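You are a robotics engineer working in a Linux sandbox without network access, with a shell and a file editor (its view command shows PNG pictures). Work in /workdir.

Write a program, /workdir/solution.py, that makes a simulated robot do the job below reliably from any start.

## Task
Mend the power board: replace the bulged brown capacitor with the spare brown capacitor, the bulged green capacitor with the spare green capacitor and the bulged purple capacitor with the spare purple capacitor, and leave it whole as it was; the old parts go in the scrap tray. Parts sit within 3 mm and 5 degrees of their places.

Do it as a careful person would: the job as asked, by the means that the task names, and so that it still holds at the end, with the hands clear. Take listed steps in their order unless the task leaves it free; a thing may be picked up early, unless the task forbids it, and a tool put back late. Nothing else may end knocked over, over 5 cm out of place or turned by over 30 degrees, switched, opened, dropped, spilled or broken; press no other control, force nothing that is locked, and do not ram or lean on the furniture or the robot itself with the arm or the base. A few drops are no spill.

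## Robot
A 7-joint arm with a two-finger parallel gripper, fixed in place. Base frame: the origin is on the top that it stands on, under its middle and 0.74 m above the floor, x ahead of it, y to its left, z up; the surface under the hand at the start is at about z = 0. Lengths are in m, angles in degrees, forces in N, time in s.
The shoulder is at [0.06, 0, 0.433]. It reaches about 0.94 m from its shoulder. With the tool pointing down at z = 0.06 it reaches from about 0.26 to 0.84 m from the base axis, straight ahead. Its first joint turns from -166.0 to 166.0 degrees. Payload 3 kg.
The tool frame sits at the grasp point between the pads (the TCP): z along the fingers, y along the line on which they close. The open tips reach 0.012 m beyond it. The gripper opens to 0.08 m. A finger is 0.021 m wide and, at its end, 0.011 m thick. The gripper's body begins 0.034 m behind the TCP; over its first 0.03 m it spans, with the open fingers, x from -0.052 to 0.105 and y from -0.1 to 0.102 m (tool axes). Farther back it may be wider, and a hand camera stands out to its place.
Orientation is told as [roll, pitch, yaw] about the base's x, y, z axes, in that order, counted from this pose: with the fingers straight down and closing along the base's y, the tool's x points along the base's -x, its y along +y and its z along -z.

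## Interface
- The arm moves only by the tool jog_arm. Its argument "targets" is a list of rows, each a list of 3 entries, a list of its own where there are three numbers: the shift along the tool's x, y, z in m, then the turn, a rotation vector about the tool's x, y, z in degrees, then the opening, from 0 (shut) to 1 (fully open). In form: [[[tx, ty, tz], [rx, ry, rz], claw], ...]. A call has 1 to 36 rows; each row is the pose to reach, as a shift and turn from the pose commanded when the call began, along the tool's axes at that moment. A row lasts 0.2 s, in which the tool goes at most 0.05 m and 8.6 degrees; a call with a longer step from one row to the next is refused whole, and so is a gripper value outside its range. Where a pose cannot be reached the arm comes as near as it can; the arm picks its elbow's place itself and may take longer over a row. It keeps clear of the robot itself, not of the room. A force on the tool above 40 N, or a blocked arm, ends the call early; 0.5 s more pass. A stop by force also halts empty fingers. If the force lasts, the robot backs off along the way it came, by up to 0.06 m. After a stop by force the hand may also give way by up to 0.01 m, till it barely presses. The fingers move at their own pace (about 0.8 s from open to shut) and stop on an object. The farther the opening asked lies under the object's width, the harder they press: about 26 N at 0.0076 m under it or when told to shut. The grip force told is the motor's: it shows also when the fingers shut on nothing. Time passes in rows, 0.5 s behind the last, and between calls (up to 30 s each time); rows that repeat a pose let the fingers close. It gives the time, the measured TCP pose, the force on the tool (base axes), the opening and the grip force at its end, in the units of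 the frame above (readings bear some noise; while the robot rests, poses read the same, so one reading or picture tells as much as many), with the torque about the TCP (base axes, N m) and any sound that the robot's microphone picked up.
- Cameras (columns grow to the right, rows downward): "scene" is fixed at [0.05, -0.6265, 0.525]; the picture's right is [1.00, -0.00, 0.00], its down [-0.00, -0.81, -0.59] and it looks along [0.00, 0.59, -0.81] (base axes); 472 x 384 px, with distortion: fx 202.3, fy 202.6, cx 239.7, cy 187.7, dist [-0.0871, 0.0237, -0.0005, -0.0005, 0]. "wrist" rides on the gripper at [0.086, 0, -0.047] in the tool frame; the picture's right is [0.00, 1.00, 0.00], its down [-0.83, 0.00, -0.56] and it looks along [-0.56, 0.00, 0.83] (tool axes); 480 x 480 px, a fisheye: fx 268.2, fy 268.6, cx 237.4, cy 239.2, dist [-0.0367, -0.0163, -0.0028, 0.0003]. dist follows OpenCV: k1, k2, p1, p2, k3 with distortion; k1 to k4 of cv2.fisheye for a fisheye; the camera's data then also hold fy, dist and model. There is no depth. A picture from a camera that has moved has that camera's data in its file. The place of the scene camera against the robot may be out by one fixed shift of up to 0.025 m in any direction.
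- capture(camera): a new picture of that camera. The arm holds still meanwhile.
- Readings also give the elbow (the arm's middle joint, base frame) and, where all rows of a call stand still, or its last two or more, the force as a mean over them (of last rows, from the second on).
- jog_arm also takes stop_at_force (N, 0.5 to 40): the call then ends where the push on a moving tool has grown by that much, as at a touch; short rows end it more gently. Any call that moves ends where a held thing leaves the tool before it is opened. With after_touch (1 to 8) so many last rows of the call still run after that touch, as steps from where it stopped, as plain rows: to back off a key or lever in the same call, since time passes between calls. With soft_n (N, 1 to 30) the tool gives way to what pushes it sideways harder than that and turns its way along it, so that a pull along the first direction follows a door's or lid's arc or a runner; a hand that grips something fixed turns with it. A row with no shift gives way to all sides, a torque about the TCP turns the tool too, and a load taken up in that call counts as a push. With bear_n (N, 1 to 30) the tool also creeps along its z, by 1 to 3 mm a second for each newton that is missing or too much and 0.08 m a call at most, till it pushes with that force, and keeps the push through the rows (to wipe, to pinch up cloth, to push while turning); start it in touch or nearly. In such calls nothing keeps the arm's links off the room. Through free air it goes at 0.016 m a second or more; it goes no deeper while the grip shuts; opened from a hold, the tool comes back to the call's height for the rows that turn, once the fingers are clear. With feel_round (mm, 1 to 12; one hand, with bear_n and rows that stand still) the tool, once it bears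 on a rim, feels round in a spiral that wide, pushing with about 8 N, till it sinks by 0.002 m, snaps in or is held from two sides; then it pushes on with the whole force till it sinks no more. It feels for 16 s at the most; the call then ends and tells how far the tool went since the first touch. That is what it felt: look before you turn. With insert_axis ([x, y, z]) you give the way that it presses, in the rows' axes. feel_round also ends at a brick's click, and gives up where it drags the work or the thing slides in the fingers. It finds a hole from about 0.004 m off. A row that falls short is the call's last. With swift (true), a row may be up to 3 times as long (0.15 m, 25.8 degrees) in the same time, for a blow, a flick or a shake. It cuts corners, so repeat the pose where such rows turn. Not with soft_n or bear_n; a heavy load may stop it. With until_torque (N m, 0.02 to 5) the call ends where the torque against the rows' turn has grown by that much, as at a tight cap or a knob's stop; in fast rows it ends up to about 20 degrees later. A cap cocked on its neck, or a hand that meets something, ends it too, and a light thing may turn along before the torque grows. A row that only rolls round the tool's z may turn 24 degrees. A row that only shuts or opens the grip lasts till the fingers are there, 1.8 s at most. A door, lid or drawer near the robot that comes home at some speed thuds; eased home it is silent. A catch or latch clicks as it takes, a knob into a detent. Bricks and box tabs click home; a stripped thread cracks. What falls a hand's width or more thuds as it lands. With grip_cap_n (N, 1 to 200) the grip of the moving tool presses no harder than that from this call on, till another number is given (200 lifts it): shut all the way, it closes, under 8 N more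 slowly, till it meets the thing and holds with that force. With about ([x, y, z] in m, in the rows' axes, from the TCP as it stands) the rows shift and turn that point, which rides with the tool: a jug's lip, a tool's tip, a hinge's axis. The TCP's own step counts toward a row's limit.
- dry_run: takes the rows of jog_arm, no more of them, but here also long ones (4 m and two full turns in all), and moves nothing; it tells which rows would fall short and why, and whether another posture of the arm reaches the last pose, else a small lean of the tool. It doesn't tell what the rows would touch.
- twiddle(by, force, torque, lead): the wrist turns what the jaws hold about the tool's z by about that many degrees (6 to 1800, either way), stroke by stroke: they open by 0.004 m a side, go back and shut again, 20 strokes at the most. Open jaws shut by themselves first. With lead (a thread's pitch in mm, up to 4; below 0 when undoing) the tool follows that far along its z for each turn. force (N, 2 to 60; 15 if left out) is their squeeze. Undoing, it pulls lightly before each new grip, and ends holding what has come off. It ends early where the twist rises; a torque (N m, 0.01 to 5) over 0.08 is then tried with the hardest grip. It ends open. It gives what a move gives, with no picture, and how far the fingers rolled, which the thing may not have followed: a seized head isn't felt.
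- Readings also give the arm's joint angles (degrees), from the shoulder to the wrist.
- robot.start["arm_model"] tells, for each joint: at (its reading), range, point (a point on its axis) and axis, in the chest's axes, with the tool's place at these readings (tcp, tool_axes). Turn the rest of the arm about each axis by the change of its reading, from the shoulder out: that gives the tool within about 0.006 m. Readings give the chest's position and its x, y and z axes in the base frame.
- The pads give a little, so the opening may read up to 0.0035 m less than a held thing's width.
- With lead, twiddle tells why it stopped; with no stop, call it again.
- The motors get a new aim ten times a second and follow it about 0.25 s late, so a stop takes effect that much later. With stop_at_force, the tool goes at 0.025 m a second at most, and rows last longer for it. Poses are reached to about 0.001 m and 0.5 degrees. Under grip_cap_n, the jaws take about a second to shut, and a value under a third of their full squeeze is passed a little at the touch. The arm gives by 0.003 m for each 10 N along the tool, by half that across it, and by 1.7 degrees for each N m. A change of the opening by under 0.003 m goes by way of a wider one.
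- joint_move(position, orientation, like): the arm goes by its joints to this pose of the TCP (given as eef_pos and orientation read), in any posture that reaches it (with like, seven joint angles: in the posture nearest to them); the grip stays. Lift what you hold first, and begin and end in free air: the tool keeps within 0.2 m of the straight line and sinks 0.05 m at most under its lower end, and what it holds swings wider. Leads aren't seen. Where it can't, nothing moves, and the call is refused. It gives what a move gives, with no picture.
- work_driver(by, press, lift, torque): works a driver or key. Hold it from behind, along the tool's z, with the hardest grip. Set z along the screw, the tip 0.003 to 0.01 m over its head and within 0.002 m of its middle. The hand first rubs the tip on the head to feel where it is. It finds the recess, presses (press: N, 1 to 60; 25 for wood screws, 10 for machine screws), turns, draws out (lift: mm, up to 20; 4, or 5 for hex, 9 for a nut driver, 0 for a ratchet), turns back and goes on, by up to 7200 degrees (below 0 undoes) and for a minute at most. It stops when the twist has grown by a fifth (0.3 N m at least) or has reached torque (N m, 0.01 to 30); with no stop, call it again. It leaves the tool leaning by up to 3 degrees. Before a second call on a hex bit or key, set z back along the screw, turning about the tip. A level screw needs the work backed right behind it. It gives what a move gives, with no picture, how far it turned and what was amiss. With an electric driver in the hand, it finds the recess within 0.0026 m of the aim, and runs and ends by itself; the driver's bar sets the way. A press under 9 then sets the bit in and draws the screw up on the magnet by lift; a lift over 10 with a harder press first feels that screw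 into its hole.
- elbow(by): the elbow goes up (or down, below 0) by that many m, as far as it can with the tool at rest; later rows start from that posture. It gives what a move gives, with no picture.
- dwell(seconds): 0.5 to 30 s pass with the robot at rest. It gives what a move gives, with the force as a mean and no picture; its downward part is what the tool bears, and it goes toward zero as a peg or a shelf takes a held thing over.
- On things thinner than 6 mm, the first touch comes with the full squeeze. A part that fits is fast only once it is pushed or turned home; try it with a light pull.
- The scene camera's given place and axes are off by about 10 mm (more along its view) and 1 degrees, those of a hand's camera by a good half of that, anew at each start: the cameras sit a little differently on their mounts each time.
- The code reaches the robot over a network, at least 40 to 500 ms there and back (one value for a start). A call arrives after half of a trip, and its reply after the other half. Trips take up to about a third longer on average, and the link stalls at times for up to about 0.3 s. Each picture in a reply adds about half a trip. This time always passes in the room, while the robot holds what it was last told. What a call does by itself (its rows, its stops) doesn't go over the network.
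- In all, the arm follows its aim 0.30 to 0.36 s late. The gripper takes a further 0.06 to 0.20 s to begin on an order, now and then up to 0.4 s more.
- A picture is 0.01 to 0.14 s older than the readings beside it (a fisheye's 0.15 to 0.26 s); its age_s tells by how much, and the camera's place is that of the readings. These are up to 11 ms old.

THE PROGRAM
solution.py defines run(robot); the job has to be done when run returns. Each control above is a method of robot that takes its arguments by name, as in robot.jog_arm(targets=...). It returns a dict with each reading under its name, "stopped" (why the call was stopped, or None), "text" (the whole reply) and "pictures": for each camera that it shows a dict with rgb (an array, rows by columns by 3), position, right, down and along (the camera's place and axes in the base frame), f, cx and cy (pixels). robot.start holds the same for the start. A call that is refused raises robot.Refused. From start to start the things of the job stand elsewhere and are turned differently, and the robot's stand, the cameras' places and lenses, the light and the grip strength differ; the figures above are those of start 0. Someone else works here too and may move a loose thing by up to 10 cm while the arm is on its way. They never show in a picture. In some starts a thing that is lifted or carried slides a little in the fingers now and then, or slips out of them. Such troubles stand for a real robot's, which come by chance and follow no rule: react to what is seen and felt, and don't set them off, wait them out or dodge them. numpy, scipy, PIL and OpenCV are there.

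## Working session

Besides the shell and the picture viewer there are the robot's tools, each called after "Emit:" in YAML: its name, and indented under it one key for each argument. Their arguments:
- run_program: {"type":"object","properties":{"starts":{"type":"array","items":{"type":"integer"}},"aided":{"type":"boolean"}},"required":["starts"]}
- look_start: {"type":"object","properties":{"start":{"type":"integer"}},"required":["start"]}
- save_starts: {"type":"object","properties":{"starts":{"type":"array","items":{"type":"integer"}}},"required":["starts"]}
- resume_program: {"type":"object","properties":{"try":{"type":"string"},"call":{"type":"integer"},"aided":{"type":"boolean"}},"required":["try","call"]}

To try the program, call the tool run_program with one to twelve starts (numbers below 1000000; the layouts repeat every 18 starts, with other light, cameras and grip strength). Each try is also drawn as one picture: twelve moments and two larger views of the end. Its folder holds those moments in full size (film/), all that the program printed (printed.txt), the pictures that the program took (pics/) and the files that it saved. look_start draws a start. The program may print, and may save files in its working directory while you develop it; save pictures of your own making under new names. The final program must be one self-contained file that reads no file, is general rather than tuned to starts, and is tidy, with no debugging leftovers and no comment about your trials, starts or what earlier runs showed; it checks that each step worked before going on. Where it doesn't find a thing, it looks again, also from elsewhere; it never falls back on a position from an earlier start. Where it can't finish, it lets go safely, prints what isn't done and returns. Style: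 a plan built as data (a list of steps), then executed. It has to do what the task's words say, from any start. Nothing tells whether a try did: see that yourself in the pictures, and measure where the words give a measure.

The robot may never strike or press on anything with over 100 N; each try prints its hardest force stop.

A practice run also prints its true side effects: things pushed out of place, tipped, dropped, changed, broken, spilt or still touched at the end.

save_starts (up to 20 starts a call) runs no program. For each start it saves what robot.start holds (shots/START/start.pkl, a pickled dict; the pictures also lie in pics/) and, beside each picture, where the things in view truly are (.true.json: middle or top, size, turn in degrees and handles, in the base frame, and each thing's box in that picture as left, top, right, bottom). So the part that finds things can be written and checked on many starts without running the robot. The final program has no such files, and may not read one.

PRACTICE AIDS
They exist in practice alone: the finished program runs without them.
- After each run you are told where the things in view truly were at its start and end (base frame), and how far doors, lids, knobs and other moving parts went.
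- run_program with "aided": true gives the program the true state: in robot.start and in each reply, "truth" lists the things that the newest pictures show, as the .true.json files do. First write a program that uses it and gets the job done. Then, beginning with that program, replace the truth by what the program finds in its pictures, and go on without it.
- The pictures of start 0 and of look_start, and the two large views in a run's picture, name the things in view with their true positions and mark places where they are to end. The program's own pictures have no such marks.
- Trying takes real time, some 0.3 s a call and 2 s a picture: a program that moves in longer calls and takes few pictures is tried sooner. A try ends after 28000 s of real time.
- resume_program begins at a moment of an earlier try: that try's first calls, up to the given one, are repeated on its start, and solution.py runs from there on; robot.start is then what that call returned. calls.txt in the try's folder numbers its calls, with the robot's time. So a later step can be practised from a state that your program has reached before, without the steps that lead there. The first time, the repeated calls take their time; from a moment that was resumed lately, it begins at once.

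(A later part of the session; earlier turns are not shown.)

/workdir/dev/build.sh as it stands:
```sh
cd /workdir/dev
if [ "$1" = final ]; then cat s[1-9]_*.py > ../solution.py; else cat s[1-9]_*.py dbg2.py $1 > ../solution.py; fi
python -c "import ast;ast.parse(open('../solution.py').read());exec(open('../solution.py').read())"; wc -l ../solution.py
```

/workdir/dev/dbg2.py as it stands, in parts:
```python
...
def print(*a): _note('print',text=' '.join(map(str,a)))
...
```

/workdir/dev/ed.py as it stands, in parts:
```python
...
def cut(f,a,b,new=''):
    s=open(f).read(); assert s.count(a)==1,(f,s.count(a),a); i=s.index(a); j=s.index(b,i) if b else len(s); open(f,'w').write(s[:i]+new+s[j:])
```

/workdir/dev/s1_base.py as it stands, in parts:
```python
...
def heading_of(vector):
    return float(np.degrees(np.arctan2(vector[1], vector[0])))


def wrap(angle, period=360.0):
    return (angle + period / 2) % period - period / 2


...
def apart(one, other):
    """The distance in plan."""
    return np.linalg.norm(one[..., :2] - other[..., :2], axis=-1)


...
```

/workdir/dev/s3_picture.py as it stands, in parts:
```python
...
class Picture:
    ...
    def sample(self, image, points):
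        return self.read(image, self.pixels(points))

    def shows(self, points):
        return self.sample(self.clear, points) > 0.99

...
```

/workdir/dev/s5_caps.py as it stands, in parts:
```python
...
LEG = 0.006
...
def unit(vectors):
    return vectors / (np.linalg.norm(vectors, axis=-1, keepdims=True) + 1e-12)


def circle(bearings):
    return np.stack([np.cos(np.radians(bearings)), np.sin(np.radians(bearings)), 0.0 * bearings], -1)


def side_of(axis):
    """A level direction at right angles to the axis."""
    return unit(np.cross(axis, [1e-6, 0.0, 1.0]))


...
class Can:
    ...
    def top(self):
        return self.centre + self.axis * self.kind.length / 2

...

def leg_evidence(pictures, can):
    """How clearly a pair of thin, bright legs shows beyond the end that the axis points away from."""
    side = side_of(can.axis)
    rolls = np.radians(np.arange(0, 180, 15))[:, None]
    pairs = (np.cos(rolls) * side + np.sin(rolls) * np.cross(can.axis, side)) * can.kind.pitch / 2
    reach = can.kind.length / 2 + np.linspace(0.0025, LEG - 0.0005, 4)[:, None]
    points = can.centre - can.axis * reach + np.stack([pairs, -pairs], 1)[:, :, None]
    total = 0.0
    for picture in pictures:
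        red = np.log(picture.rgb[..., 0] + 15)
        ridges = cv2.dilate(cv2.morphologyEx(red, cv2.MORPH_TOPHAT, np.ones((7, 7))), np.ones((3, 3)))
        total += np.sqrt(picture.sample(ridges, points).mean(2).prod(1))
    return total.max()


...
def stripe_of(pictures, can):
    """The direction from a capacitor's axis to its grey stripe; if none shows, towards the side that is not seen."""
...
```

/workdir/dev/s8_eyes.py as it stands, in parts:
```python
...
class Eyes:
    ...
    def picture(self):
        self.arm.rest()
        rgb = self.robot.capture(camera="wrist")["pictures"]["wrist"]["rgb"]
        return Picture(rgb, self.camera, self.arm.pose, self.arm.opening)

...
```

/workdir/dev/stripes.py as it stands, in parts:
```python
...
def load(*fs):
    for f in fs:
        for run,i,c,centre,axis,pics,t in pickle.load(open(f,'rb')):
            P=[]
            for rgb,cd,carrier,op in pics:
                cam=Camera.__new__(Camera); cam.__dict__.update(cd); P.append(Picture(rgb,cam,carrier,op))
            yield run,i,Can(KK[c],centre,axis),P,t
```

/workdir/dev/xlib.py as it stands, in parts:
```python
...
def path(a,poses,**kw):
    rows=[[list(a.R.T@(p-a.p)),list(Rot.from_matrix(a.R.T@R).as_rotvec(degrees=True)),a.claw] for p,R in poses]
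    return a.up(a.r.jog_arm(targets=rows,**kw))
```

```bash
cd /workdir/dev; sed -n 1,330p s9_job.py
```

```text
# --------------------------------------------------------------------------- the work

GRIP_DEPTH = 0.003
PICK_HEIGHT = FINGER_TIP + 0.0025
LEVEL_FINGER_HEIGHT = 0.0113
EDGE_MARGIN = 0.012
HOVER = 0.045
LEVER_TILTS = (33, 30, 27)
FOAM_HOLES = (0.0, -0.04, 0.04)
TRIALS = {  # after a miss: the shift along the tool's x and y and the twist with which to try again
    BOARD: ((0, 0, 0), (0, 0, 0), (0, 0, 4), (0, 0, -4)),
    FOAM: ((0, 0, 0), (0.0016, 0, 0), (-0.0016, 0, 0), (0, 0.0016, 0), (0, -0.0016, 0), (0.003, 0, 0), (-0.003, 0, 0)),
}


def lifted(pose, rise):
    return pose[0] + rise * UP, pose[1]


def down_to(pose, rise=HOVER):
    """The way straight down to a pose."""
    return [lifted(pose, rise), pose]


class Job:
    """The steps of the plan.  Each does what is still missing, so it may be repeated after a setback."""

    def __init__(self, robot):
        self.robot, self.bench = robot, Bench()
        self.arm = Arm(robot, self.bench)
        self.eyes = Eyes(robot, self.arm, self.bench)
        self.socket = {}     # for each kind, the socket to be mended
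        self.held = None     # the name (role, kind) of what is in the fingers
        self.grip = None     # how it stands there, if it is held by its top
        self.across = None   # how it lies there (tool frame), if it is held by its side
        self.missing = {}    # where capacitors that have to be found again were last
        self.dead_ends = []  # grips with which the arm did not get to the socket
        self.scrapped, self.seated = set(), set()

    # ---- getting to know the table

    def look_over_table(self):
        arm, bench = self.arm, self.bench
        arm.jaws = FULL_OPENING
        arm.jog(at_height(arm.position, max(arm.position[2], bench.ceiling + 0.08)))
        if bench.table is None:
            scene = self.robot.capture(camera="scene")["pictures"]["scene"]
            bench.table = find_table([Picture(scene["rgb"], Camera(scene))]) or find_table([self.eyes.picture()])
            if bench.table is None:
                raise Setback("the table's edge is not to be seen")
            arm.jog(at_height(bench.from_edge(0.52, 0.18), arm.position[2]))
        pictures = []
        for shift in (0.0, 0.08, -0.08):
            pictures += self.eyes.survey(shift)
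            if pictures and self.eyes.find_large_things(pictures):
                bench.ceiling = None
                return
        raise Setback("the board, the trays and the leaflet are not all to be seen")

    def calibrate_camera(self):
        """Find how the camera sits on the hand from the board's rim, seen from several sides."""
        bench, camera = self.bench, self.eyes.camera
        mount, pictures = (camera.offset, camera.axes), self.eyes.board_views()
        if len(pictures) < 3:
            raise Setback("the board cannot be seen from enough sides")
        board, agree = fit_rim(pictures, BOARD, bench.slabs[BOARD], (16, 8, 3, 3), calibrate=True)
        if agree.sum(1).min() < 45:
            camera.offset, camera.axes = mount
            self.eyes.find_again(BOARD)
            raise Setback("the views of the board do not agree")
        self.eyes.find_large_things(self.eyes.overview)
        bench.slabs[BOARD] = board
        self.eyes.orient_board(pictures)
        for kind in KINDS:
            rust = [top_tint(pictures, kind, bench.socket(kind, index) + kind.length * UP)[0] for index in (0, 1)]
            if not abs(rust[0] - rust[1]) > 0.12:
                raise Setback(f"it is not clear which {kind.colour} capacitor is bulged")
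            self.socket[kind] = int(np.argmax(rust))

    def find_spare(self, kind):
        self.locate((SPARE, kind))

    def locate(self, name):
        return self.bench.loose.get(name) or self.eyes.find_loose(name, self.missing.get(name))

    def mislay(self, name, point, what):
        self.bench.loose.pop(name, None)
        self.missing[name] = point
        return Setback(f"the {name[0]} {name[1].colour} capacitor {what}")

    def require_in_place(self, slab, picture):
        if not self.eyes.track(slab, picture):
            self.arm.jog(self.arm.position + 0.03 * UP)
            self.eyes.find_again(slab)
            raise Setback(f"the {slab.shade} has moved")

    # ---- holding

    def fingers_full(self, kind):
        return self.arm.jaws == 0 and abs(self.arm.opening - 2 * kind.radius + 0.001) < 0.003

    def close_on(self, name):
        self.arm.set_jaws(0.0)
        if not self.fingers_full(name[1]):
            self.arm.rest()
        if not self.fingers_full(name[1]):
            self.arm.set_jaws(max(self.arm.opening, 2 * name[1].radius) + 0.005)
            return False
        self.held = name
        self.bench.loose.pop(name, None)
        self.arm.load = spheres([0.0], [0.0], [0.006], name[1].radius)
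        return True

    def hold_upright(self, grip):
        self.grip, kind = grip, grip.kind
        depths = np.linspace(kind.radius, kind.length + LEG - kind.radius, 3)[:, None]
        self.arm.load = np.column_stack([grip.points(-depths * UP), np.full(3, kind.radius)])

    def forget_load(self):
        self.held = self.grip = self.across = None
        self.arm.load = np.zeros((0, 4))

    def let_go(self, clearance):
        self.arm.set_jaws(2 * self.held[1].radius + 2 * clearance)
        self.forget_load()

    def require_held(self):
        if self.held and not self.fingers_full(self.held[1]):
            name = self.held
            self.forget_load()
            raise self.mislay(name, self.arm.position, "has slipped out of the fingers")

    def lower(self, pose, force=4.0, step=0.005):
        """Move gently to a pose; tell whether nothing was in the way."""
        return self.arm.jog(*pose, step=step, stop_at_force=force)

    def lift(self, rise=HOVER, step=0.015):
        self.arm.jog(*lifted(self.arm.aim, rise), step=step)
        self.require_held()

    def recover(self):
        """After a setback: take note of a lost load, and get the hand up out of what stands about."""
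        self.arm.rest()
        try:
            self.require_held()
        except Setback as setback:
            print(setback)
        if self.arm.position[2] < 0.1:
            self.arm.jog(at_height(self.arm.position, min(self.arm.position[2] + HOVER, 0.1)), step=0.01)

    # ---- picking up

    def side_grasps(self, can):
        """Tool poses, with penalties, that take a lying capacitor from above."""
        height = max(self.bench.floor_under(can.centre) + PICK_HEIGHT, can.centre[2] + 0.005)
        for heading in heading_of(can.axis) + np.array([0, 180]):
            for lean in (0, -7, 7, -14, 14):
                for along in (0.0, -0.004, 0.004, -0.008, 0.008):
                    position = at_height(can.centre + can.axis * along, height + 0.0002 * abs(lean))
                    yield abs(lean) / 4 + abs(along) * 150, (position, hand_axes(heading) @ turn("x", lean))

    def top_grasps(self, can):
        """Tool poses, with penalties, that take a standing capacitor so that it can go into its socket."""
        for roll in range(0, 360, 15):
            grip = Grip(can.kind, np.array([0.0, 0.0, -GRIP_DEPTH]), roll=roll)
            penalty = 0.0 if can.stripe is None else self.socket_cost(grip)
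            if np.isfinite(penalty):
                yield penalty, grip.tool_pose(can.top - can.kind.length * UP, 0 if can.stripe is None else heading_of(can.stripe))

    def lever_grasps(self, can, along):
        """For a wedged capacitor: penalties, grasps that close along the rim, and the poses that lever it out."""
        foot = at_height(can.centre, FOAM.top)
        for heading in heading_of(along) + np.array([90, 270, 80, 100, 260, 280]):
            pose = can.top - GRIP_DEPTH * UP, hand_axes(heading)
            grip = Grip(can.kind, -GRIP_DEPTH * UP, roll=0 if can.stripe is None else heading_of(can.stripe @ pose[1]))
            penalty = abs(wrap(heading - heading_of(along) - 90, 180)) / 10 + min(self.socket_cost(grip), 3.0)
            for towards in (pose[1][:, 1], -pose[1][:, 1]):
                if self.bench.slabs[FOAM].distance_in_plan(foot + towards * 0.024) < 0.011:
                    for tilt in LEVER_TILTS:
                        pivot, tilting = foot + towards * can.kind.radius, turn_by(np.cross(UP, towards) * tilt)
                        levered = pivot + tilting @ (pose[0] - pivot), tilting @ pose[1]
                        yield penalty + max(LEVER_TILTS) - tilt + self.arm.random.uniform(0, 1), pose, levered

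    def hover_over(self, grasps, kind, ignoring):
        """Of (penalty, grasp, further poses), take the best that leaves room, open the jaws above it; return its poses."""
        grasps = list(grasps)
        for clearance in (0.004, 0.0025, 0.0015):
            opening = 2 * (kind.radius + clearance)
            rooms = [self.bench.finger_room(grasp[1], opening, ignoring) for grasp in grasps]
            ways = sorted(((penalty + max(0.006 - room, 0) * 500, down_to(pose) + further)
                           for (penalty, pose, *further), room in zip(grasps, rooms) if room > clearance / 3),
                          key=lambda way: way[0])
            self.arm.set_jaws(opening)
            for first in range(0, len(ways), 12):
                try:
                    return ways[first + self.arm.reach(ways[first:first + 12])][1][1:]
                except NoWay:
                    continue
        raise Setback(f"there is no room to grasp the {kind.colour} capacitor")

    def see_stripe(self, name):
        place, can = self.bench.loose[name].centre, self.eyes.find_stripe(name)
        if not can:
            raise self.mislay(name, place, "does not show from its sides")
        return can

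    def pick_up(self, name):
        arm, can = self.arm, self.locate(name)
        if can.standing and can.stripe is None and name[0] == SPARE:
            can = self.see_stripe(name)
        rim = self.bench.rim_under(can)
        grasps = (self.lever_grasps(can, rim) if rim is not None
                  else self.top_grasps(can) if can.standing else self.side_grasps(can))
        poses = self.hover_over(grasps, can.kind, name)
        seen = self.eyes.confirm(name)
        if seen is None:
            raise self.mislay(name, can.centre, "is no longer where it was")
        twist = turn("z", wrap(heading_of(seen.axis) - heading_of(can.axis)))
        pose, *levered = [(seen.centre + twist @ (position - can.centre), twist @ axes) for position, axes in poses]
        arm.jog(*lifted(pose, HOVER - 0.015))
        self.lower(pose)
        if arm.position[2] > pose[0][2] + 0.003 or not self.close_on(name):
            raise self.mislay(name, can.centre, "could not be grasped")
        inside = (seen.centre - arm.position) @ arm.axes * [1, 0, 1]
        if seen.standing:
            roll = 0.0 if seen.stripe is None else heading_of(seen.stripe @ arm.axes)
            self.hold_upright(Grip(can.kind, inside - can.kind.length / 2 * UP, roll=roll))
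        else:
            self.across = Can(can.kind, inside, seen.axis @ arm.axes)
        if levered:
            self.lever_out(*levered)
        else:
            self.lift(step=0.008)

    def lever_out(self, tilted):
        """Tilt the held capacitor till its legs are free, and see that the foam has stayed behind."""
        arm, name, upright = self.arm, self.held, self.arm.aim
        arm.jog(*tilted, step=0.0015)
        self.lift(0.022, step=0.002)
        if not self.eyes.track(FOAM, self.eyes.picture()):
            arm.jog(*tilted, step=0.003)
            arm.jog(*upright, step=0.002)
            self.let_go(0.004)
            self.lift()
            self.eyes.find_again(FOAM)
            raise self.mislay(name, upright[0], "does not come out of the foam")
        arm.jog(*lifted(upright, HOVER), step=0.008)
        self.require_held()

    # ---- the old capacitor

    def take_out_old(self, kind):
        arm, bench, name, socket = self.arm, self.bench, (OLD, kind), (kind, self.socket[kind])
        if self.held == name or kind in self.scrapped:
            return
        if socket in bench.emptied:
            if bench.slabs[TRAY].distance_in_plan(self.locate(name).centre) < -0.008:
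                self.scrapped.add(kind)
            else:
                self.pick_up(name)
            return
        top = bench.socket(*socket) + (kind.length - GRIP_DEPTH - 0.002) * UP
        grasps = [(0.0, (top, hand_axes(bench.slabs[BOARD].heading + heading))) for heading in range(0, 360, 15)]
        axes = self.hover_over(grasps, kind, socket)[0][1]
        self.require_in_place(BOARD, self.eyes.picture())
        pose = at_height(bench.socket(*socket), top[2]), axes
        arm.jog(*lifted(pose, 0.03))
        if not self.lower(pose):
            raise Setback(f"the fingers do not get down beside the bulged {kind.colour} capacitor")
        if self.close_on(name):
            self.hold_upright(Grip(kind, (top[2] - BOARD.top - kind.length) * UP))
        arm.jog(*lifted(pose, 0.015), step=0.003)
        arm.jog(*lifted(pose, HOVER + 0.005), step=0.015)
        if self.holes_at(BOARD, kind.sockets[socket[1]], kind, self.eyes.picture()) is not None:
            bench.emptied.add(socket)
        self.require_held()
        if socket not in bench.emptied or not self.held:
            raise self.mislay(name, top, "has not come out")

    def holes_at(self, slab, place, kind, picture):
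        """The middle of the open pair of holes at a place of a slab; None if they don't show."""
        self.eyes.track(slab, picture)
        block = self.bench.slabs[slab]
        middle, darkness = find_holes(picture, block.world(np.array([*place, 0.0])), block.heading, kind.pitch)
        return middle if darkness > 0.35 else None

    def scrap_old(self, kind):
        if kind in self.scrapped:
            return
        arm, bench, name = self.arm, self.bench, (OLD, kind)

        def spot():
            tray = bench.slabs[TRAY]
            places = tray.world(lattice(np.linspace(-0.035, 0.035, 5), [-0.012, 0.0, 0.012], [0.0]).reshape(-1, 3))
            room = np.min([-tray.distance_in_plan(places) - 0.012]
                          + [can.block().distance_in_plan(places) for can in bench.loose.values()], axis=0)
            return at_height(places[room.argmax()], TRAY_FLOOR + 0.001 + below)

        below = kind.length + LEG - GRIP_DEPTH - 0.002 if self.grip else PICK_HEIGHT
        arm.reach([(0.0, down_to((spot(), hand_axes(heading)), 0.06)) for heading in ALL_ROUND])
        self.require_held()
        self.require_in_place(TRAY, self.eyes.picture())
        pose = spot(), arm.axes
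        arm.jog(*lifted(pose, 0.035))
        self.require_held()
        self.lower(lifted(pose, -0.002), force=3.0)
        self.let_go(0.006)
        self.lift(0.07)
        self.missing[name] = pose[0]
        if bench.slabs[TRAY].distance_in_plan(self.locate(name).centre) > -0.005:
            raise Setback(f"the bulged {kind.colour} capacitor is not in the scrap tray")
        self.scrapped.add(kind)

    # ---- the spare capacitor

    def take_spare(self, kind):
        if self.held is None and kind not in self.seated:
            self.pick_up((SPARE, kind))

    def level_grasp(self, top, heading):
        """The level tool pose that takes a capacitor, lying at the table's edge, by its top."""
        return at_height(top + level(heading) * GRIP_DEPTH, LEVEL_FINGER_HEIGHT + 0.001), hand_axes(heading, 90)

    def edge_places(self, kind):
        """Free places, with penalties, for the top of a capacitor at the front edge where the level hand reaches."""
        bench, places = self.bench, []
        for along in np.arange(0.2, 0.66, 0.03):
            top = bench.from_edge(along, EDGE_MARGIN)
            needed = Block(top + level(bench.inward) * 0.02, bench.inward, (0.025, kind.radius + 0.025), 0.005)
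            room = min(block.distance(rim_of(needed)[0]).min() for block in bench.things())
```

```bash
cd /workdir/dev; sed -n 331,600p s9_job.py; cat dbg2.py stripes.py data.py tr.py ed.py
```

```text
            options = room > 0.004 and self.arm.options(down_to(self.level_grasp(top, bench.inward)), 0.03, 0.002)
            if options:
                places.append((options[0][0] + max(0.04 - room, 0) * 60, top))
        return sorted(places, key=lambda place: place[0])[:4]

    def lay_at_edge(self):
        """Lay the capacitor that is held by its side at the front edge, with its top outward."""
        arm, bench, name, across = self.arm, self.bench, self.held, self.across
        kind, outward = across.kind, -level(bench.inward)
        axes = hand_axes(bench.inward + 180 * (across.axis[0] > 0))

        def pose(top):
            centre = at_height(top - outward * kind.length / 2, kind.radius)
            return centre - axes @ across.centre, axes

        places = self.edge_places(kind)
        top = places[arm.reach([(penalty, down_to(pose(top))) for penalty, top in places])][1]
        self.require_held()
        top = top + self.eyes.track_edge(top + outward * EDGE_MARGIN)
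        arm.jog(*lifted(pose(top), 0.02))
        self.require_held()
        self.lower(lifted(pose(top), -0.0005), force=3.0, step=0.004)
        self.let_go(0.004)
        self.lift()
        bench.loose[name] = Can(kind, at_height(top - outward * kind.length / 2, kind.radius), outward)

    def take_by_top(self, name):
        """Grasp the capacitor at the edge with the hand level, so that it points along the fingers."""
        arm, bench, kind = self.arm, self.bench, name[1]

        def pose(can):
            return self.level_grasp(can.top, bench.inward + np.clip(wrap(heading_of(-can.axis) - bench.inward), -5, 5))

        can = self.see_stripe(name)
        arm.set_jaws(2 * kind.radius + 0.012)
        arm.reach([(0.0, down_to(pose(can), 0.035))], margin=0.002)
        if self.eyes.confirm(name) is None:
            raise self.mislay(name, can.centre, "is no longer at the edge")
        goal = pose(bench.loose[name])
        arm.jog(*lifted(goal, 0.02))
        touched = not self.lower(lifted(goal, -0.005), force=3.0, step=0.003) and arm.stopped
        arm.rest()
        table = arm.position[2] - LEVEL_FINGER_HEIGHT if touched else 0.0
        if table > 0.004:
            raise self.mislay(name, can.centre, "is in the way of the fingers")
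        arm.jog(goal[0] + table * UP, goal[1])
        if not self.close_on(name):
            raise self.mislay(name, can.centre, "could not be grasped by its top")
        top = (at_height(goal[0] - goal[1][:, 2] * GRIP_DEPTH, table + kind.radius) - arm.position) @ arm.axes
        self.hold_upright(Grip(kind, top * [1, 0, 1], roll=heading_of(can.stripe @ arm.axes)))
        self.lift(0.04)

    def stand_spare_up(self, kind):
        """Get the spare into the fingers by its top, and see how it sits there."""
        if kind in self.seated or self.measured:
            return
        if self.across:
            self.lay_at_edge()
            self.take_by_top((SPARE, kind))
        self.measure_grip([self.eyes.picture()])

    @property
    def measured(self):
        return self.grip is not None and self.grip.measured

    def measure_grip(self, pictures):
        self.require_held()
        grip, contrast = locate_grip(pictures, self.grip)
        grip, match = find_roll(pictures, grip)
        if contrast < 0.3 or match < 0.3:
            self.put_down()
            raise Setback(f"the sound top of the spare {grip.kind.colour} capacitor does not show in the fingers")
        self.hold_upright(replace(grip, measured=True))

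    def socket_cost(self, grip):
        """How awkward it is to seat a capacitor with this grip; infinite if it can't be done."""
        bench, socket = self.bench, (grip.kind, self.socket[grip.kind])
        pose, opening = grip.tool_pose(bench.socket(*socket), bench.slabs[BOARD].heading + 180), 2 * grip.kind.radius + 0.004
        room = bench.finger_room(pose, opening, socket)
        tried = any(other.kind == grip.kind and abs(wrap(other.roll - grip.roll)) < 10 for other in self.dead_ends)
        options = room > 0.001 and abs(grip.lean) < 20 and not tried and self.arm.options(down_to(pose), opening)
        return options[0][0] + max(0.005 - room, 0) * 500 if options and self.arm.can_hold(pose) else np.inf

    def turn_spare_for_socket(self, kind):
        """If the hand has no room at the socket with this grip, stand the spare in the foam and grasp it anew."""
        if kind in self.seated or np.isfinite(self.socket_cost(self.grip)):
            return
        self.stand_in_foam()
        self.pick_up((SPARE, kind))
        self.measure_grip([self.eyes.picture()])

    def stand_in_foam(self):
        bench, name, kind = self.bench, self.held, self.held[1]
        pictures = self.eyes.look(bench.slabs[FOAM].world(np.zeros(3)), 0.2, 15)
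        if not pictures:
            raise Setback("the foam cannot be seen")
        self.require_in_place(FOAM, pictures[0])
        foam = bench.slabs[FOAM]

        def fits(x):
            darkness = {pitch: find_holes(pictures[0], foam.world(np.array([x, 0, 0])), foam.heading, pitch)[1]
                        for pitch in {other.pitch for other in KINDS}}
            return darkness[kind.pitch] - max(value for pitch, value in darkness.items() if pitch != kind.pitch)

        foot, stripe = self.plug(FOAM, [(x, 0.0) for x in FOAM_HOLES if fits(x) > 0.05], (0, 180))
        self.let_go(0.004)
        self.lift()
        bench.loose[name] = Can(kind, foot + kind.length / 2 * UP, UP, level(stripe))

    def plug(self, slab, places, stripes):
        """Push the legs into one of a slab's pairs of holes; return where, and the stripe's heading."""
        arm, bench, kind = self.arm, self.bench, self.grip.kind
        block = bench.slabs[slab]
        choices = [(place, stripe) for place in places for stripe in stripes]
        poses = [self.grip.tool_pose(block.world(np.array([*place, 0.0])), block.heading + stripe) for place, stripe in choices]
        crowding = [max(0.006 - bench.finger_room(pose, arm.opening + 0.008, None), 0) * 500 for pose in poses]
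        place, stripe = choices[arm.reach([(penalty, down_to(pose)) for penalty, pose in zip(crowding, poses)])]
        self.require_held()
        pictures = [self.eyes.picture()]
        self.require_in_place(slab, pictures[0])
        self.measure_grip(pictures)
        foot = bench.slabs[slab].world(np.array([*place, 0.0]))
        for *shift, twist in TRIALS[slab]:
            self.lower(self.grip.tool_pose(foot + 0.022 * UP, bench.slabs[slab].heading + stripe), force=6.0)
            pictures.append(self.eyes.picture())
            self.measure_grip(pictures)
            foot = self.holes_at(slab, place, kind, pictures[-1])
            if foot is None:
                raise Setback(f"the holes for the {kind.colour} capacitor do not show")
            heading = bench.slabs[slab].heading + stripe
            if self.push_in(self.grip.tool_pose(foot + arm.axes[:, :2] @ shift, heading + twist), slab):
                return foot, heading
            pictures.clear()
            self.lift(0.012, step=0.004)
        self.lift()
        self.put_down()
        raise Setback(f"the legs of the spare {kind.colour} capacitor do not go in")

    def push_in(self, pose, slab):
        """Bring the tool down to the pose; tell whether the legs went in, which in the board ends with a snap."""
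        arm = self.arm
        self.lower(lifted(pose, LEG + 0.003))
        self.lower(lifted(pose, -0.002), force=3.0, step=0.003)
        if slab is FOAM:
            return arm.position[2] < pose[0][2] + 0.002
        if "snap" not in arm.heard:
            arm.bear_down(10, feel_round=3)
        return "snap" in arm.heard

    def seat_spare(self, kind):
        if kind in self.seated:
            return
        bench, name, socket = self.bench, self.held, (kind, self.socket[kind])
        try:
            self.plug(BOARD, [kind.sockets[socket[1]]], (180,))
        except NoWay:
            self.dead_ends += [self.grip] * (self.grip is not None)
            raise
        self.let_go(0.0025)
        self.lift(step=0.008)
        if not self.sits_well(kind, self.eyes.picture()):
            raise self.mislay(name, bench.socket(*socket), "does not sit in its socket")
        can, minus = Can(kind, bench.socket(*socket) + kind.length / 2 * UP, UP), bench.slabs[BOARD].heading + 180
        bench.loose[name] = replace(can, stripe=-level(minus))
        if not self.eyes.stripe_points(can, minus):
            raise Setback(f"the spare {kind.colour} capacitor sits the wrong way round")
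        del bench.loose[name]
        bench.emptied.discard(socket)
        self.seated.add(kind)

    def sits_well(self, kind, picture):
        self.eyes.track(BOARD, picture)
        top = self.bench.socket(kind, self.socket[kind]) + kind.length * UP
        offset, contrast = lid_at(picture, kind, top)
        return offset < 0.0025 and contrast > 0.3 and top_tint([picture], kind, top)[0] < 0.12

    # ---- ending

    def put_down(self):
        """Lay what is in the fingers on the table by the front edge."""
        if self.held is None:
            return
        if self.across:
            return self.lay_at_edge()
        arm, name, grip = self.arm, self.held, self.grip
        ways = [(penalty, down_to(self.level_grasp(top, self.bench.inward))) for penalty, top in self.edge_places(grip.kind)]
        pose = ways[arm.reach(ways, margin=0.002)][1][-1]
        self.lower(lifted(pose, -0.002), force=3.0)
        self.require_held()
        self.let_go(0.005)
        self.lift()
        self.missing[name] = pose[0] + pose[1][:, 2] * 0.015

    def check_board(self):
        pictures = self.eyes.board_views(((0.22, 34, 270), (0.22, 25, 90), (0.25, 34, 180)))
        if not pictures:
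            raise Setback("the board cannot be seen")
        self.require_in_place(BOARD, pictures[-1])
        for kind in KINDS:
            if not any(self.sits_well(kind, picture) for picture in pictures):
                raise Setback(f"the new {kind.colour} capacitor does not look seated")

    def withdraw(self):
        self.arm.jog(at_height(self.arm.position, max(self.arm.position[2], 0.15)))


# --------------------------------------------------------------------------- the plan

TRIES = 7


def stages_for(kind):
    return [
        (f"put the bulged {kind.colour} capacitor in the scrap tray", [Job.take_out_old, Job.scrap_old], (kind,)),
        (f"seat the spare {kind.colour} capacitor",
         [Job.take_spare, Job.stand_spare_up, Job.turn_spare_for_socket, Job.seat_spare], (kind,)),
    ]


PLAN = [  # what a stage is for, its steps and their arguments; after a setback a stage begins again
    ("find the board, the trays and the leaflet", [Job.look_over_table], ()),
    ("measure the board and find the bulged capacitors", [Job.calibrate_camera], ()),
    *((f"find the spare {kind.colour} capacitor", [Job.find_spare], (kind,)) for kind in KINDS),
    *(stage for kind in KINDS for stage in stages_for(kind)),
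    ("check the mended board", [Job.check_board], ()),
]


def carry_out(job, steps, arguments):
    """Do a stage's steps, again after each setback; tell whether they came off."""
    for _ in range(TRIES):
        try:
            for step in steps:
                step(job, *arguments)
            return True
        except Lost as setback:
            print(setback)
            return False
        except (Setback, job.robot.Refused) as setback:
            print(setback)
            job.recover()
    return False


def run(robot):
    job = Job(robot)
    for index, (purpose, steps, arguments) in enumerate(PLAN):
        if not carry_out(job, steps, arguments):
            carry_out(job, [Job.put_down], ())
            print("Not done:", "; ".join(stage[0] for stage in PLAN[index:]))
            break
        print("Done:", purpose)
    job.withdraw()
import pickle as _pk, traceback as _tb, builtins as _bi
_LOG=[]; _ST={}
def _note(tag,**k): _LOG.append(('note',dict(tag=tag,**k),None))
def print(*a): _note('print',text=' '.join(map(str,a)))
class Rec:
    def __init__(s, r): s.r=r; s.start=r.start; s.Refused=r.Refused; _LOG.append(('start',{},r.start)); s.n=0
    def __getattr__(s, n):
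        def f(**k):
            try: o=getattr(s.r,n)(**k); s.n+=1
            except s.r.Refused as e:
                _LOG.append((n,dict(k,call=s.n),'REFUSED '+str(e))); raise
            _LOG.append((n,dict(k,call=s.n),o)); return o
        return f
def _plain(x):
    if isinstance(x,Kind): return x.colour
    if isinstance(x,Slab): return x.shade
    if isinstance(x,Picture): return ('picture',getattr(x,'index',None))
    if isinstance(x,(Can,Grip,Block)): return {k:_plain(v) for k,v in x.__dict__.items()}
    if isinstance(x,(list,tuple)): return [_plain(v) for v in x[:8]]
    if isinstance(x,(int,float,str,np.ndarray,np.generic,type(None))): return x
    return type(x).__name__
def _wrap(f,name,enter=False):
    def g(*a,**k):
        if enter: _note('enter',name=name,args=_plain(a[1:]))
        r=f(*a,**k)
        if not enter: _note('result',name=name,args=_plain(a),value=_plain(r))
        return r
    return g
for _n in 'fit_can locate_grip find_roll lid_at find_holes right_way_round find_slab stripe_of'.split(): globals()[_n]=_wrap(globals()[_n],_n)
for _n in [m for m in 'pick_up lever_out lay_at_edge take_by_top stand_in_foam plug push_in put_down recover nudge'.split() if hasattr(Job,m)]: setattr(Job,_n,_wrap(getattr(Job,_n),_n,True))
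for _n in 'inspect survey find_again find_stripe'.split(): setattr(Eyes,_n,_wrap(getattr(Eyes,_n),_n,True))
for _s in PLAN: _s[1][:]=[_wrap(f,f.__name__,True) for f in _s[1]]
_pic=Eyes.picture
def _picture(self):
    p=_pic(self); p.index=len(_LOG)-1; _LOG[-1][1].update(offset=self.camera.offset,axes=self.camera.axes,pose=p.carrier,opening=self.arm.opening,gain=self.camera.gain); return p
Eyes.picture=_picture
def _pack():
    for n,k,o in _LOG:
        if isinstance(o,dict):
            for p in (o.get('pictures') or {}).values():
                if np.ndim(p['rgb'])==3: p['rgb']=cv2.imencode('.png',np.asarray(p['rgb'],np.uint8))[1].tobytes()
_run=run
def run(robot):
    import time; t0=time.process_time()
    try: _run(Rec(robot))
    except Exception: print('CRASH',_tb.format_exc())
    finally:
        _pack(); _pk.dump(_LOG,open('log.pkl','wb')); T=[k['text'] for n,k,o in _LOG if n=='note' and k['tag']=='print']
        _bi.print(sum(t.startswith('Done') for t in T),'of',len(PLAN),'cpu',round(time.process_time()-t0),[t for t in T if not t.startswith('Done')])
from grips import *
def cases(runs,most=40):
    for run in runs:
        G=shots(run); L=G.log; c=0
        for i,(_,k,o) in enumerate(L):
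            if _=='note' and k.get('name')=='stripe_of' and c<most:
                c+=1; v=k['args'][1]
                yield run,i,Can(KK[v['kind']],v['centre'],v['axis']),[G[a[1]] for a in k['args'][0]],k['value']
def truths(run):
    """log index of stripe_of -> true stripe direction"""
    T={}; H=list(holds([run])); L=log(run)
    S=[i for i,(n,k,o) in enumerate(L) if n=='note' and k.get('name')=='stripe_of']
    for i in S:
        nxt=[(h,r) for h,r in H if h[0][1]>i]
        if nxt and nxt[0][1] is not None and nxt[0][0][0][1]-i<45 and not any(i<j<nxt[0][0][0][1] for j in S): T[i]=nxt[0][0][0][2].carrier[1]@level(nxt[0][1])
    return T
def save(runs,f):
    out=[]
    for run in runs:
        T=truths(run)
        for r,i,can,pics,v in cases([run]):
            if i in T: out.append((run,i,can.kind.colour,can.centre,can.axis,[(u8(p.rgb/p.camera.gain+0.5),p.camera.__dict__,p.carrier,p.opening) for p in pics],T[i]))
    pickle.dump(out,open(f,'wb'))
def load(*fs):
    for f in fs:
        for run,i,c,centre,axis,pics,t in pickle.load(open(f,'rb')):
            P=[]
            for rgb,cd,carrier,op in pics:
                cam=Camera.__new__(Camera); cam.__dict__.update(cd); P.append(Picture(rgb,cam,carrier,op))
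            yield run,i,Can(KK[c],centre,axis),P,t
import glob,pickle,os
exec(''.join(open(f'/workdir/dev/{f}').read() for f in sorted(os.listdir('/workdir/dev')) if f[0]=='s' and f[1].isdigit() and f.endswith('.py')))
from view import sheet,log
np.set_printoptions(precision=3,suppress=True,linewidth=170)
def pose_of(o): return np.array(o['eef_pos']),axes_from_angles(o['orientation'])
class D:
    def __init__(s,n=None,run=None):
        L=log(run or (f'018_start{n}' if n<2 else f'019_start{n}' if n<10 else f'020_start{n}')+'/'); s.L=L; st=s.start=L[0][2]
        s.cam=Camera(st['pictures']['wrist'],pose_of(st)); s.scam=Camera(st['pictures']['scene']); s.scene=Picture(st['pictures']['scene']['rgb'],s.scam)
        s.P={}; s.all=[]; last=st
        for i,(c,k,o) in enumerate(L):
            if c=='T': s.T=o; s.th=k['th']
            elif c=='capture' and 'wrist' in o['pictures']:
                p=Picture(o['pictures']['wrist']['rgb'],s.cam,pose_of(last),last['opening']); p.i=i; p.truth={t['name']:t for t in o.get('truth') or []}; p.raw=o['pictures']['wrist']['rgb']; s.P.setdefault(k.get('name'),[]).append(p); s.all.append(p)
            elif isinstance(o,dict) and 'eef_pos' in o: last=o
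def u8(x): return np.clip(x,0,255).astype(np.uint8)
def calibrated(n):
    import pickle
    f=f'/workdir/v/cal{n}.pkl'; d=D(n); S=d.P['survey'][:3]
    if os.path.exists(f): d.cam.offset,d.cam.axes,B=pickle.load(open(f,'rb')); B={k:Block(**v) for k,v in B.items()}
    else:
        b=fit_rim(d.P['board']+S[:2],BOARD,find_slab(S,BOARD),(16,8,3,3),True)[0]; t=fit_rim(S,MAT,find_table(S),(8,3),sides=((1,-1),),count=120)[0]
        B=dict(board=b,table=t,foam=find_slab(S,FOAM),tray=find_slab(S,TRAY),leaflet=find_leaflet(S,t))
        pickle.dump((d.cam.offset,d.cam.axes,{k:v.__dict__ for k,v in B.items()}),open(f,'wb'))
    d.B=B; return d
def bench_of(d):
    b=Bench(); B=d.B; b.table=B['table']; b.leaflet=B['leaflet']; bd=B['board']
    b.slabs={BOARD:replace(bd,heading=bd.heading+180*(abs(wrap(bd.heading-d.T['dead power board']['yaw']))>90)),FOAM:B['foam'],TRAY:B['tray']}; b.ceiling=None
    for k in KINDS:
        t=d.T[f'spare {k.colour} capacitor']; ax=UP if t['tilt']<45 else level(t['yaw']+90); b.loose[k]=Can(k,np.array(t['centre'])+ax*0.003,ax)
    return b
class Fake:
    def __init__(s,d): s.start=d.start
def shots(run):
    """pictures of a job run by log index"""
    L=log(run); st=L[0][2]; P={}
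    for i,(n,k,o) in enumerate(L):
        if n=='capture' and 'pose' in k:
            cam=Camera(st['pictures']['wrist']); cam.offset,cam.axes,cam.gain=k['offset'],k['axes'],k['gain']
            P[i]=(o,cam,k)
    class G:
        ids=list(P); log=L
        def __getitem__(s,i):
            o,cam,k=P[i]; p=Picture(o['pictures']['wrist']['rgb'],cam,k['pose'],k['opening']); p.truth={t['name']:t for t in o.get('truth') or []}; p.i=i; p.opening=k['opening']; return p
    return G()
"""trace RUN [from] [to] : compact listing of a run's log"""
import sys,numpy as np
from view import log
np.set_printoptions(precision=1,suppress=True,linewidth=200)
def f(x):
    if isinstance(x,dict):
        if 'top' in x and 'roll' in x: return f"grip({x['top']*1000} l{x['lean']:.1f} r{x['roll']:.1f})"
        if 'axis' in x: return f"can({x['kind']} {x['centre']*1000} {'U' if abs(x['axis'][2])>.85 else round(np.degrees(np.arctan2(x['axis'][1],x['axis'][0])))})"
        if 'half' in x: return f"block({x['centre']*1000} {x['heading']:.1f})"
    if isinstance(x,np.ndarray): return str(x*1000 if x.shape==(3,) else x.shape)
    if isinstance(x,(list,tuple)): return '('+' '.join(map(f,x))+')'
    if isinstance(x,(float,np.floating)): return f'{x:.3g}'
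    return str(x)
def trace(run,a=0,b=10**9,moves=True):
    L=log(run)
    for i,(n,k,o) in enumerate(L):
        if not a<=i<=b: continue
        if n=='note':
            if k['tag']=='print': print(i,'>>>',k['text'])
            elif k['tag']=='enter': print(i,'==',k['name'],f(k['args'])[:80])
            elif k['name'] not in('right_way_round',): print(i,'   ',k['name'],f(k['value']))
        elif isinstance(o,str): print(i,n,o[:150])
        elif n=='capture': 
            if moves: print(i,'  capture')
        elif n=='dry_run':
            if o.get('would fall short'): print(i,'  dry:',o['text'][:150])
        elif n!='start' and n!='dwell' and (moves or o['stopped'] and 'as was asked' not in o['stopped'] or o.get('heard')):
            print(i,f"  c{k['call']} t{o['t']:.0f}",n[:5],{a:b for a,b in k.items() if a in('stop_at_force','bear_n','feel_round')} or '',np.array(o['eef_pos'])*1000,np.round(o['orientation']).astype(int),'F',np.array(o['contact_force']),f"op{o['opening']*1000:.1f}",o.get('heard') or '',(o['stopped'] or '')[:70])
if __name__=='__main__':
    A=[x for x in sys.argv[1:] if x!='-q']; trace(A[0],*map(int,A[1:]),moves='-q' not in sys.argv) if len(A)>1 else trace(A[0],moves='-q' not in sys.argv)
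def sub(f,a,b):
    s=open(f).read(); assert s.count(a)==1,(f,s.count(a),a); open(f,'w').write(s.replace(a,b))
def cut(f,a,b,new=''):
    s=open(f).read(); assert s.count(a)==1,(f,s.count(a),a); i=s.index(a); j=s.index(b,i) if b else len(s); open(f,'w').write(s[:i]+new+s[j:])
```

```bash
cd /workdir/dev; ls ../runs ../v/*.pkl; cat grips.py; cat > t.py <<'E'
from stripes import *
for run,i,can,pics,t in load('../v/str029.pkl'):
    side=side_of(can.axis); B=np.array([side,np.cross(can.axis,side),can.axis])
    e=stripe_of(pics,can); tb=heading_of(B@t); eb=heading_of(B@e)
    print(run,i,can.kind.colour,'U' if can.standing else 'L',len(pics),round(tb),round(wrap(eb-tb)))
    if abs(wrap(eb-tb))>25:
        normals = circle(np.arange(0, 360, 10)) @ B
        points = can.centre + normals[:, None] * can.kind.radius + np.outer(np.linspace(-0.2, 0.4, 13), can.axis) * can.kind.length
        chroma = np.median([np.linalg.norm(picture.sample(picture.tint, points), axis=-1) for picture in pics], axis=2)
        facing = np.array([(unit(picture.position - points.mean(1)) * normals).sum(1) for picture in pics])
        weights = np.maximum(facing - 0.35, 0) * [picture.shows(points).mean(1) for picture in pics]
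        sleeve = np.percentile(chroma[weights > 0], 75)
        print(np.round(chroma/sleeve*10*(weights>0)).astype(int)); print(np.round(weights*10).astype(int))
E
python t.py
```

```text
../v/cal0.pkl
../v/cal1.pkl
../v/cal10.pkl
../v/cal11.pkl
../v/cal12.pkl
../v/cal13.pkl
../v/cal14.pkl
../v/cal15.pkl
../v/cal16.pkl
../v/cal17.pkl
../v/cal2.pkl
../v/cal3.pkl
../v/cal4.pkl
../v/cal5.pkl
../v/cal6.pkl
../v/cal7.pkl
../v/cal8.pkl
../v/cal9.pkl
../v/str029.pkl

../runs:
002_start1
003_start4
004_start4
005_start9
006_start11
007_start4
008_start11
009_start11
010_start11
011_start4
012_start4
013_start4
014_start4
015_start4
016_start4
017_start4
018_start0
018_start1
019_start2
019_start3
019_start4
019_start5
019_start6
019_start7
019_start8
019_start9
020_start10
020_start11
020_start12
020_start13
020_start14
020_start15
020_start16
020_start17
021_start8
022_start0
022_start1
022_start2
022_start3
022_start4
022_start8
023_start2
024_start0
024_start1
024_start2
024_start3
024_start4
024_start5
025_start1
025_start2
025_start3
025_start5
026_start2
027_start2
028_start2
029_start12
029_start2
029_start5
029_start6
029_start7
029_start9
030_start9
031_start9
from data import *
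def samples(runs):
    for run in runs:
        G=shots(run); L=G.log; last=None; pics=[]
        for i,(n,k,o) in enumerate(L):
            if n=='note' and k.get('name')=='find_roll':
                ids=[a[1] for a in k['args'][0]]; g=k['value'][0]; e=L[i-1][1]['args'][1]
                p=G[ids[-1]]; t=p.truth.get(f"spare {g['kind']} capacitor")
                yield run,i,p,t,g,e
KK=dict(brown=BROWN,green=GREEN,purple=PURPLE)
def true_roll(p,t):
    s=level(t['yaw']+180)@p.carrier[1]; return heading_of(s)
def holds(runs):
    """groups of samples of one grasp, with the true roll from the upright ones"""
    out=[]
    for s in samples(runs):
        run,i,p,t,g,e=s
        if not e['measured']: out.append([])
        out[-1].append(s)
    for H in out:
        up=[true_roll(s[2],s[3]) for s in H if s[3] and s[3]['tilt']<20]
        yield H,(up[0] if up else None)
029_start2 209 brown L 2 81 49
[[10 10  7  3  0  0  0  0  0  0  0  0  0  0  0  0  0  0  0  0  0  0  0  0  0  0  2  6  6  3  2  6 11 12 12 11]
 [ 0  0  0  0  0  0  0  0  0  0  0  0  0  0  0  0  3  8 10 10 10  9  8  7  8  9  9  5  2  0  0  0  0  0  0  0]]
[[4 3 2 0 0 0 0 0 0 0 0 0 0 0 0 0 0 0 0 0 0 0 0 0 0 0 0 2 3 5 5 6 6 6 6 5]
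 [0 0 0 0 0 0 0 0 0 0 0 0 0 0 0 0 1 3 4 5 5 6 6 6 5 4 3 2 0 0 0 0 0 0 0 0]]
029_start2 423 brown L 2 91 -36
[[10  9  6  4  0  0  0  0  0  0  0  0  0  0  0  0  0  0  0  0  0  0  0  0  0  0  2  5  6  2  2  6 11 12 11 11]
 [ 0  0  0  0  0  0  0  0  0  0  0  0  0  0  0  0  4  8 10 10 10  9  9  8  9 10  9  4  2  0  0  0  0  0  0  0]]
[[4 3 2 0 0 0 0 0 0 0 0 0 0 0 0 0 0 0 0 0 0 0 0 0 0 0 0 2 3 5 5 6 6 6 6 5]
 [0 0 0 0 0 0 0 0 0 0 0 0 0 0 0 0 1 3 4 5 5 6 6 6 5 4 3 2 0 0 0 0 0 0 0 0]]
029_start2 539 green U 3 35 -5
029_start2 689 purple L 2 -171 -4
029_start5 183 brown L 2 -171 -4
029_start5 330 green L 2 169 -14
029_start5 468 purple L 2 -169 -6
029_start7 169 brown L 2 -169 -1
029_start7 381 green L 2 -172 -3
029_start7 587 purple L 2 -154 -1
029_start9 184 brown L 2 -170 -5
029_start9 303 green U 3 24 -4
029_start9 535 purple L 2 -171 -4
```

```bash
cd /workdir/dev; cat > /tmp/e.py <<'E'
import sys; sys.path.insert(0,'/workdir/dev')
from ed import *
cut('s5_caps.py','def leg_evidence(',None,'''def directions_round(axis, step):
    """Unit vectors all round an axis, so many degrees apart."""
    side = side_of(axis)
    return circle(np.arange(0, 360, step)) @ np.array([side, np.cross(axis, side), axis])


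def leg_evidence(pictures, can, directions):
    """For each direction from leg to leg, how clearly a pair of thin, bright legs shows beyond the body's foot."""
    pairs = directions * can.kind.pitch / 2
    reach = can.kind.length / 2 + np.linspace(0.0025, LEG - 0.0005, 4)[:, None]
    points = can.centre - can.axis * reach + np.stack([pairs, -pairs], 1)[:, :, None]
    total = 0.0
    for picture in pictures:
        red = np.log(picture.rgb[..., 0] + 15)
        ridges = cv2.dilate(cv2.morphologyEx(red, cv2.MORPH_TOPHAT, np.ones((7, 7))), np.ones((3, 3)))
        total += np.sqrt(picture.sample(ridges, points).mean(2).prod(1))
    return total


def right_way_round(pictures, can):
    """The same body with its axis towards its top."""
    ways = [can] if can.standing else [can, replace(can, axis=-can.axis)]
    return max(ways, key=lambda way: leg_evidence(pictures, way, directions_round(way.axis, 15)).max())


def stripe_of(pictures, can):
    """The direction from a capacitor's axis to its grey stripe; if none shows, towards a leg on the unseen side."""
    normals, heights = directions_round(can.axis, 5), np.linspace(-0.2, 0.4, 13) * can.kind.length
    points = can.centre + normals[:, None] * can.kind.radius + np.outer(heights, can.axis)
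    chroma = np.median([np.linalg.norm(picture.sample(picture.tint, points), axis=-1) for picture in pictures], axis=2)
    facing = np.array([(unit(picture.position - points.mean(1)) * normals).sum(1) for picture in pictures])
    weights = np.maximum(facing - 0.35, 0) * [picture.shows(points).mean(1) for picture in pictures]
    sleeve = np.percentile(chroma[weights > 0], 75) if weights.any() else 1.0
    greyness = (weights * np.clip((0.42 - chroma / sleeve) / 0.15, -1, 1)).sum(0)
    nearness = normals @ normals.T
    scores = ((nearness > 0.85) + 0.03 * nearness) @ greyness
    if not can.standing:
        legs = leg_evidence(pictures, can, normals)
        scores += 3 * legs / (legs.max() + 0.05)
    return unit(np.exp(1.5 * (scores - scores.max())) @ normals)
''')
E
python /tmp/e.py; cat > t.py <<'E'
from stripes import *
for run,i,can,pics,t in load('../v/str029.pkl'):
    side=side_of(can.axis); B=np.array([side,np.cross(can.axis,side),can.axis])
    e=stripe_of(pics,can); tb=heading_of(B@t); eb=heading_of(B@e)
    l=leg_evidence(pics,can,directions_round(can.axis,15))[:12]
    print(run,i,can.kind.colour,'U' if can.standing else 'L',len(pics),round(tb),round(wrap(eb-tb)),np.round(l,2))
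E
python t.py; sh build.sh
```

```text
029_start2 209 brown L 2 81 -2 [0.53 0.77 0.76 0.75 0.76 0.81 0.86 0.8  0.28 0.18 0.17 0.13]
029_start2 423 brown L 2 91 -15 [0.77 0.98 1.   0.95 0.92 0.99 1.01 0.91 0.32 0.13 0.13 0.21]
029_start2 539 green U 3 35 -8 [0.44 0.51 0.56 0.58 0.44 0.4  0.33 0.3  0.32 0.4  0.43 0.44]
029_start2 689 purple L 2 -171 -4 [0.47 0.49 0.63 0.57 0.46 0.46 0.45 0.42 0.29 0.19 0.22 0.37]
029_start5 183 brown L 2 -171 -3 [0.91 0.91 0.78 0.72 0.73 0.67 0.45 0.15 0.15 0.17 0.25 0.66]
029_start5 330 green L 2 169 -16 [0.66 0.32 0.21 0.21 0.28 0.51 0.61 0.54 0.37 0.53 0.88 0.93]
029_start5 468 purple L 2 -169 -6 [0.66 0.66 0.62 0.6  0.61 0.63 0.56 0.45 0.35 0.19 0.3  0.58]
029_start7 169 brown L 2 -169 -2 [0.47 0.47 0.47 0.38 0.31 0.26 0.21 0.2  0.15 0.15 0.15 0.28]
029_start7 381 green L 2 -172 -2 [0.62 0.62 0.5  0.36 0.33 0.33 0.29 0.22 0.15 0.11 0.1  0.35]
029_start7 587 purple L 2 -154 -3 [0.58 0.78 0.84 0.79 0.7  0.57 0.47 0.37 0.19 0.09 0.11 0.27]
029_start9 184 brown L 2 -170 -5 [1.52 1.58 1.   0.92 1.29 1.17 0.61 0.24 0.18 0.21 0.34 0.92]
029_start9 303 green U 3 24 -4 [0.54 0.6  0.63 0.6  0.59 0.64 0.6  0.47 0.38 0.34 0.34 0.34]
029_start9 535 purple L 2 -171 -4 [0.66 0.68 0.6  0.5  0.54 0.56 0.52 0.44 0.34 0.23 0.26 0.53]
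1911 ../solution.py
```

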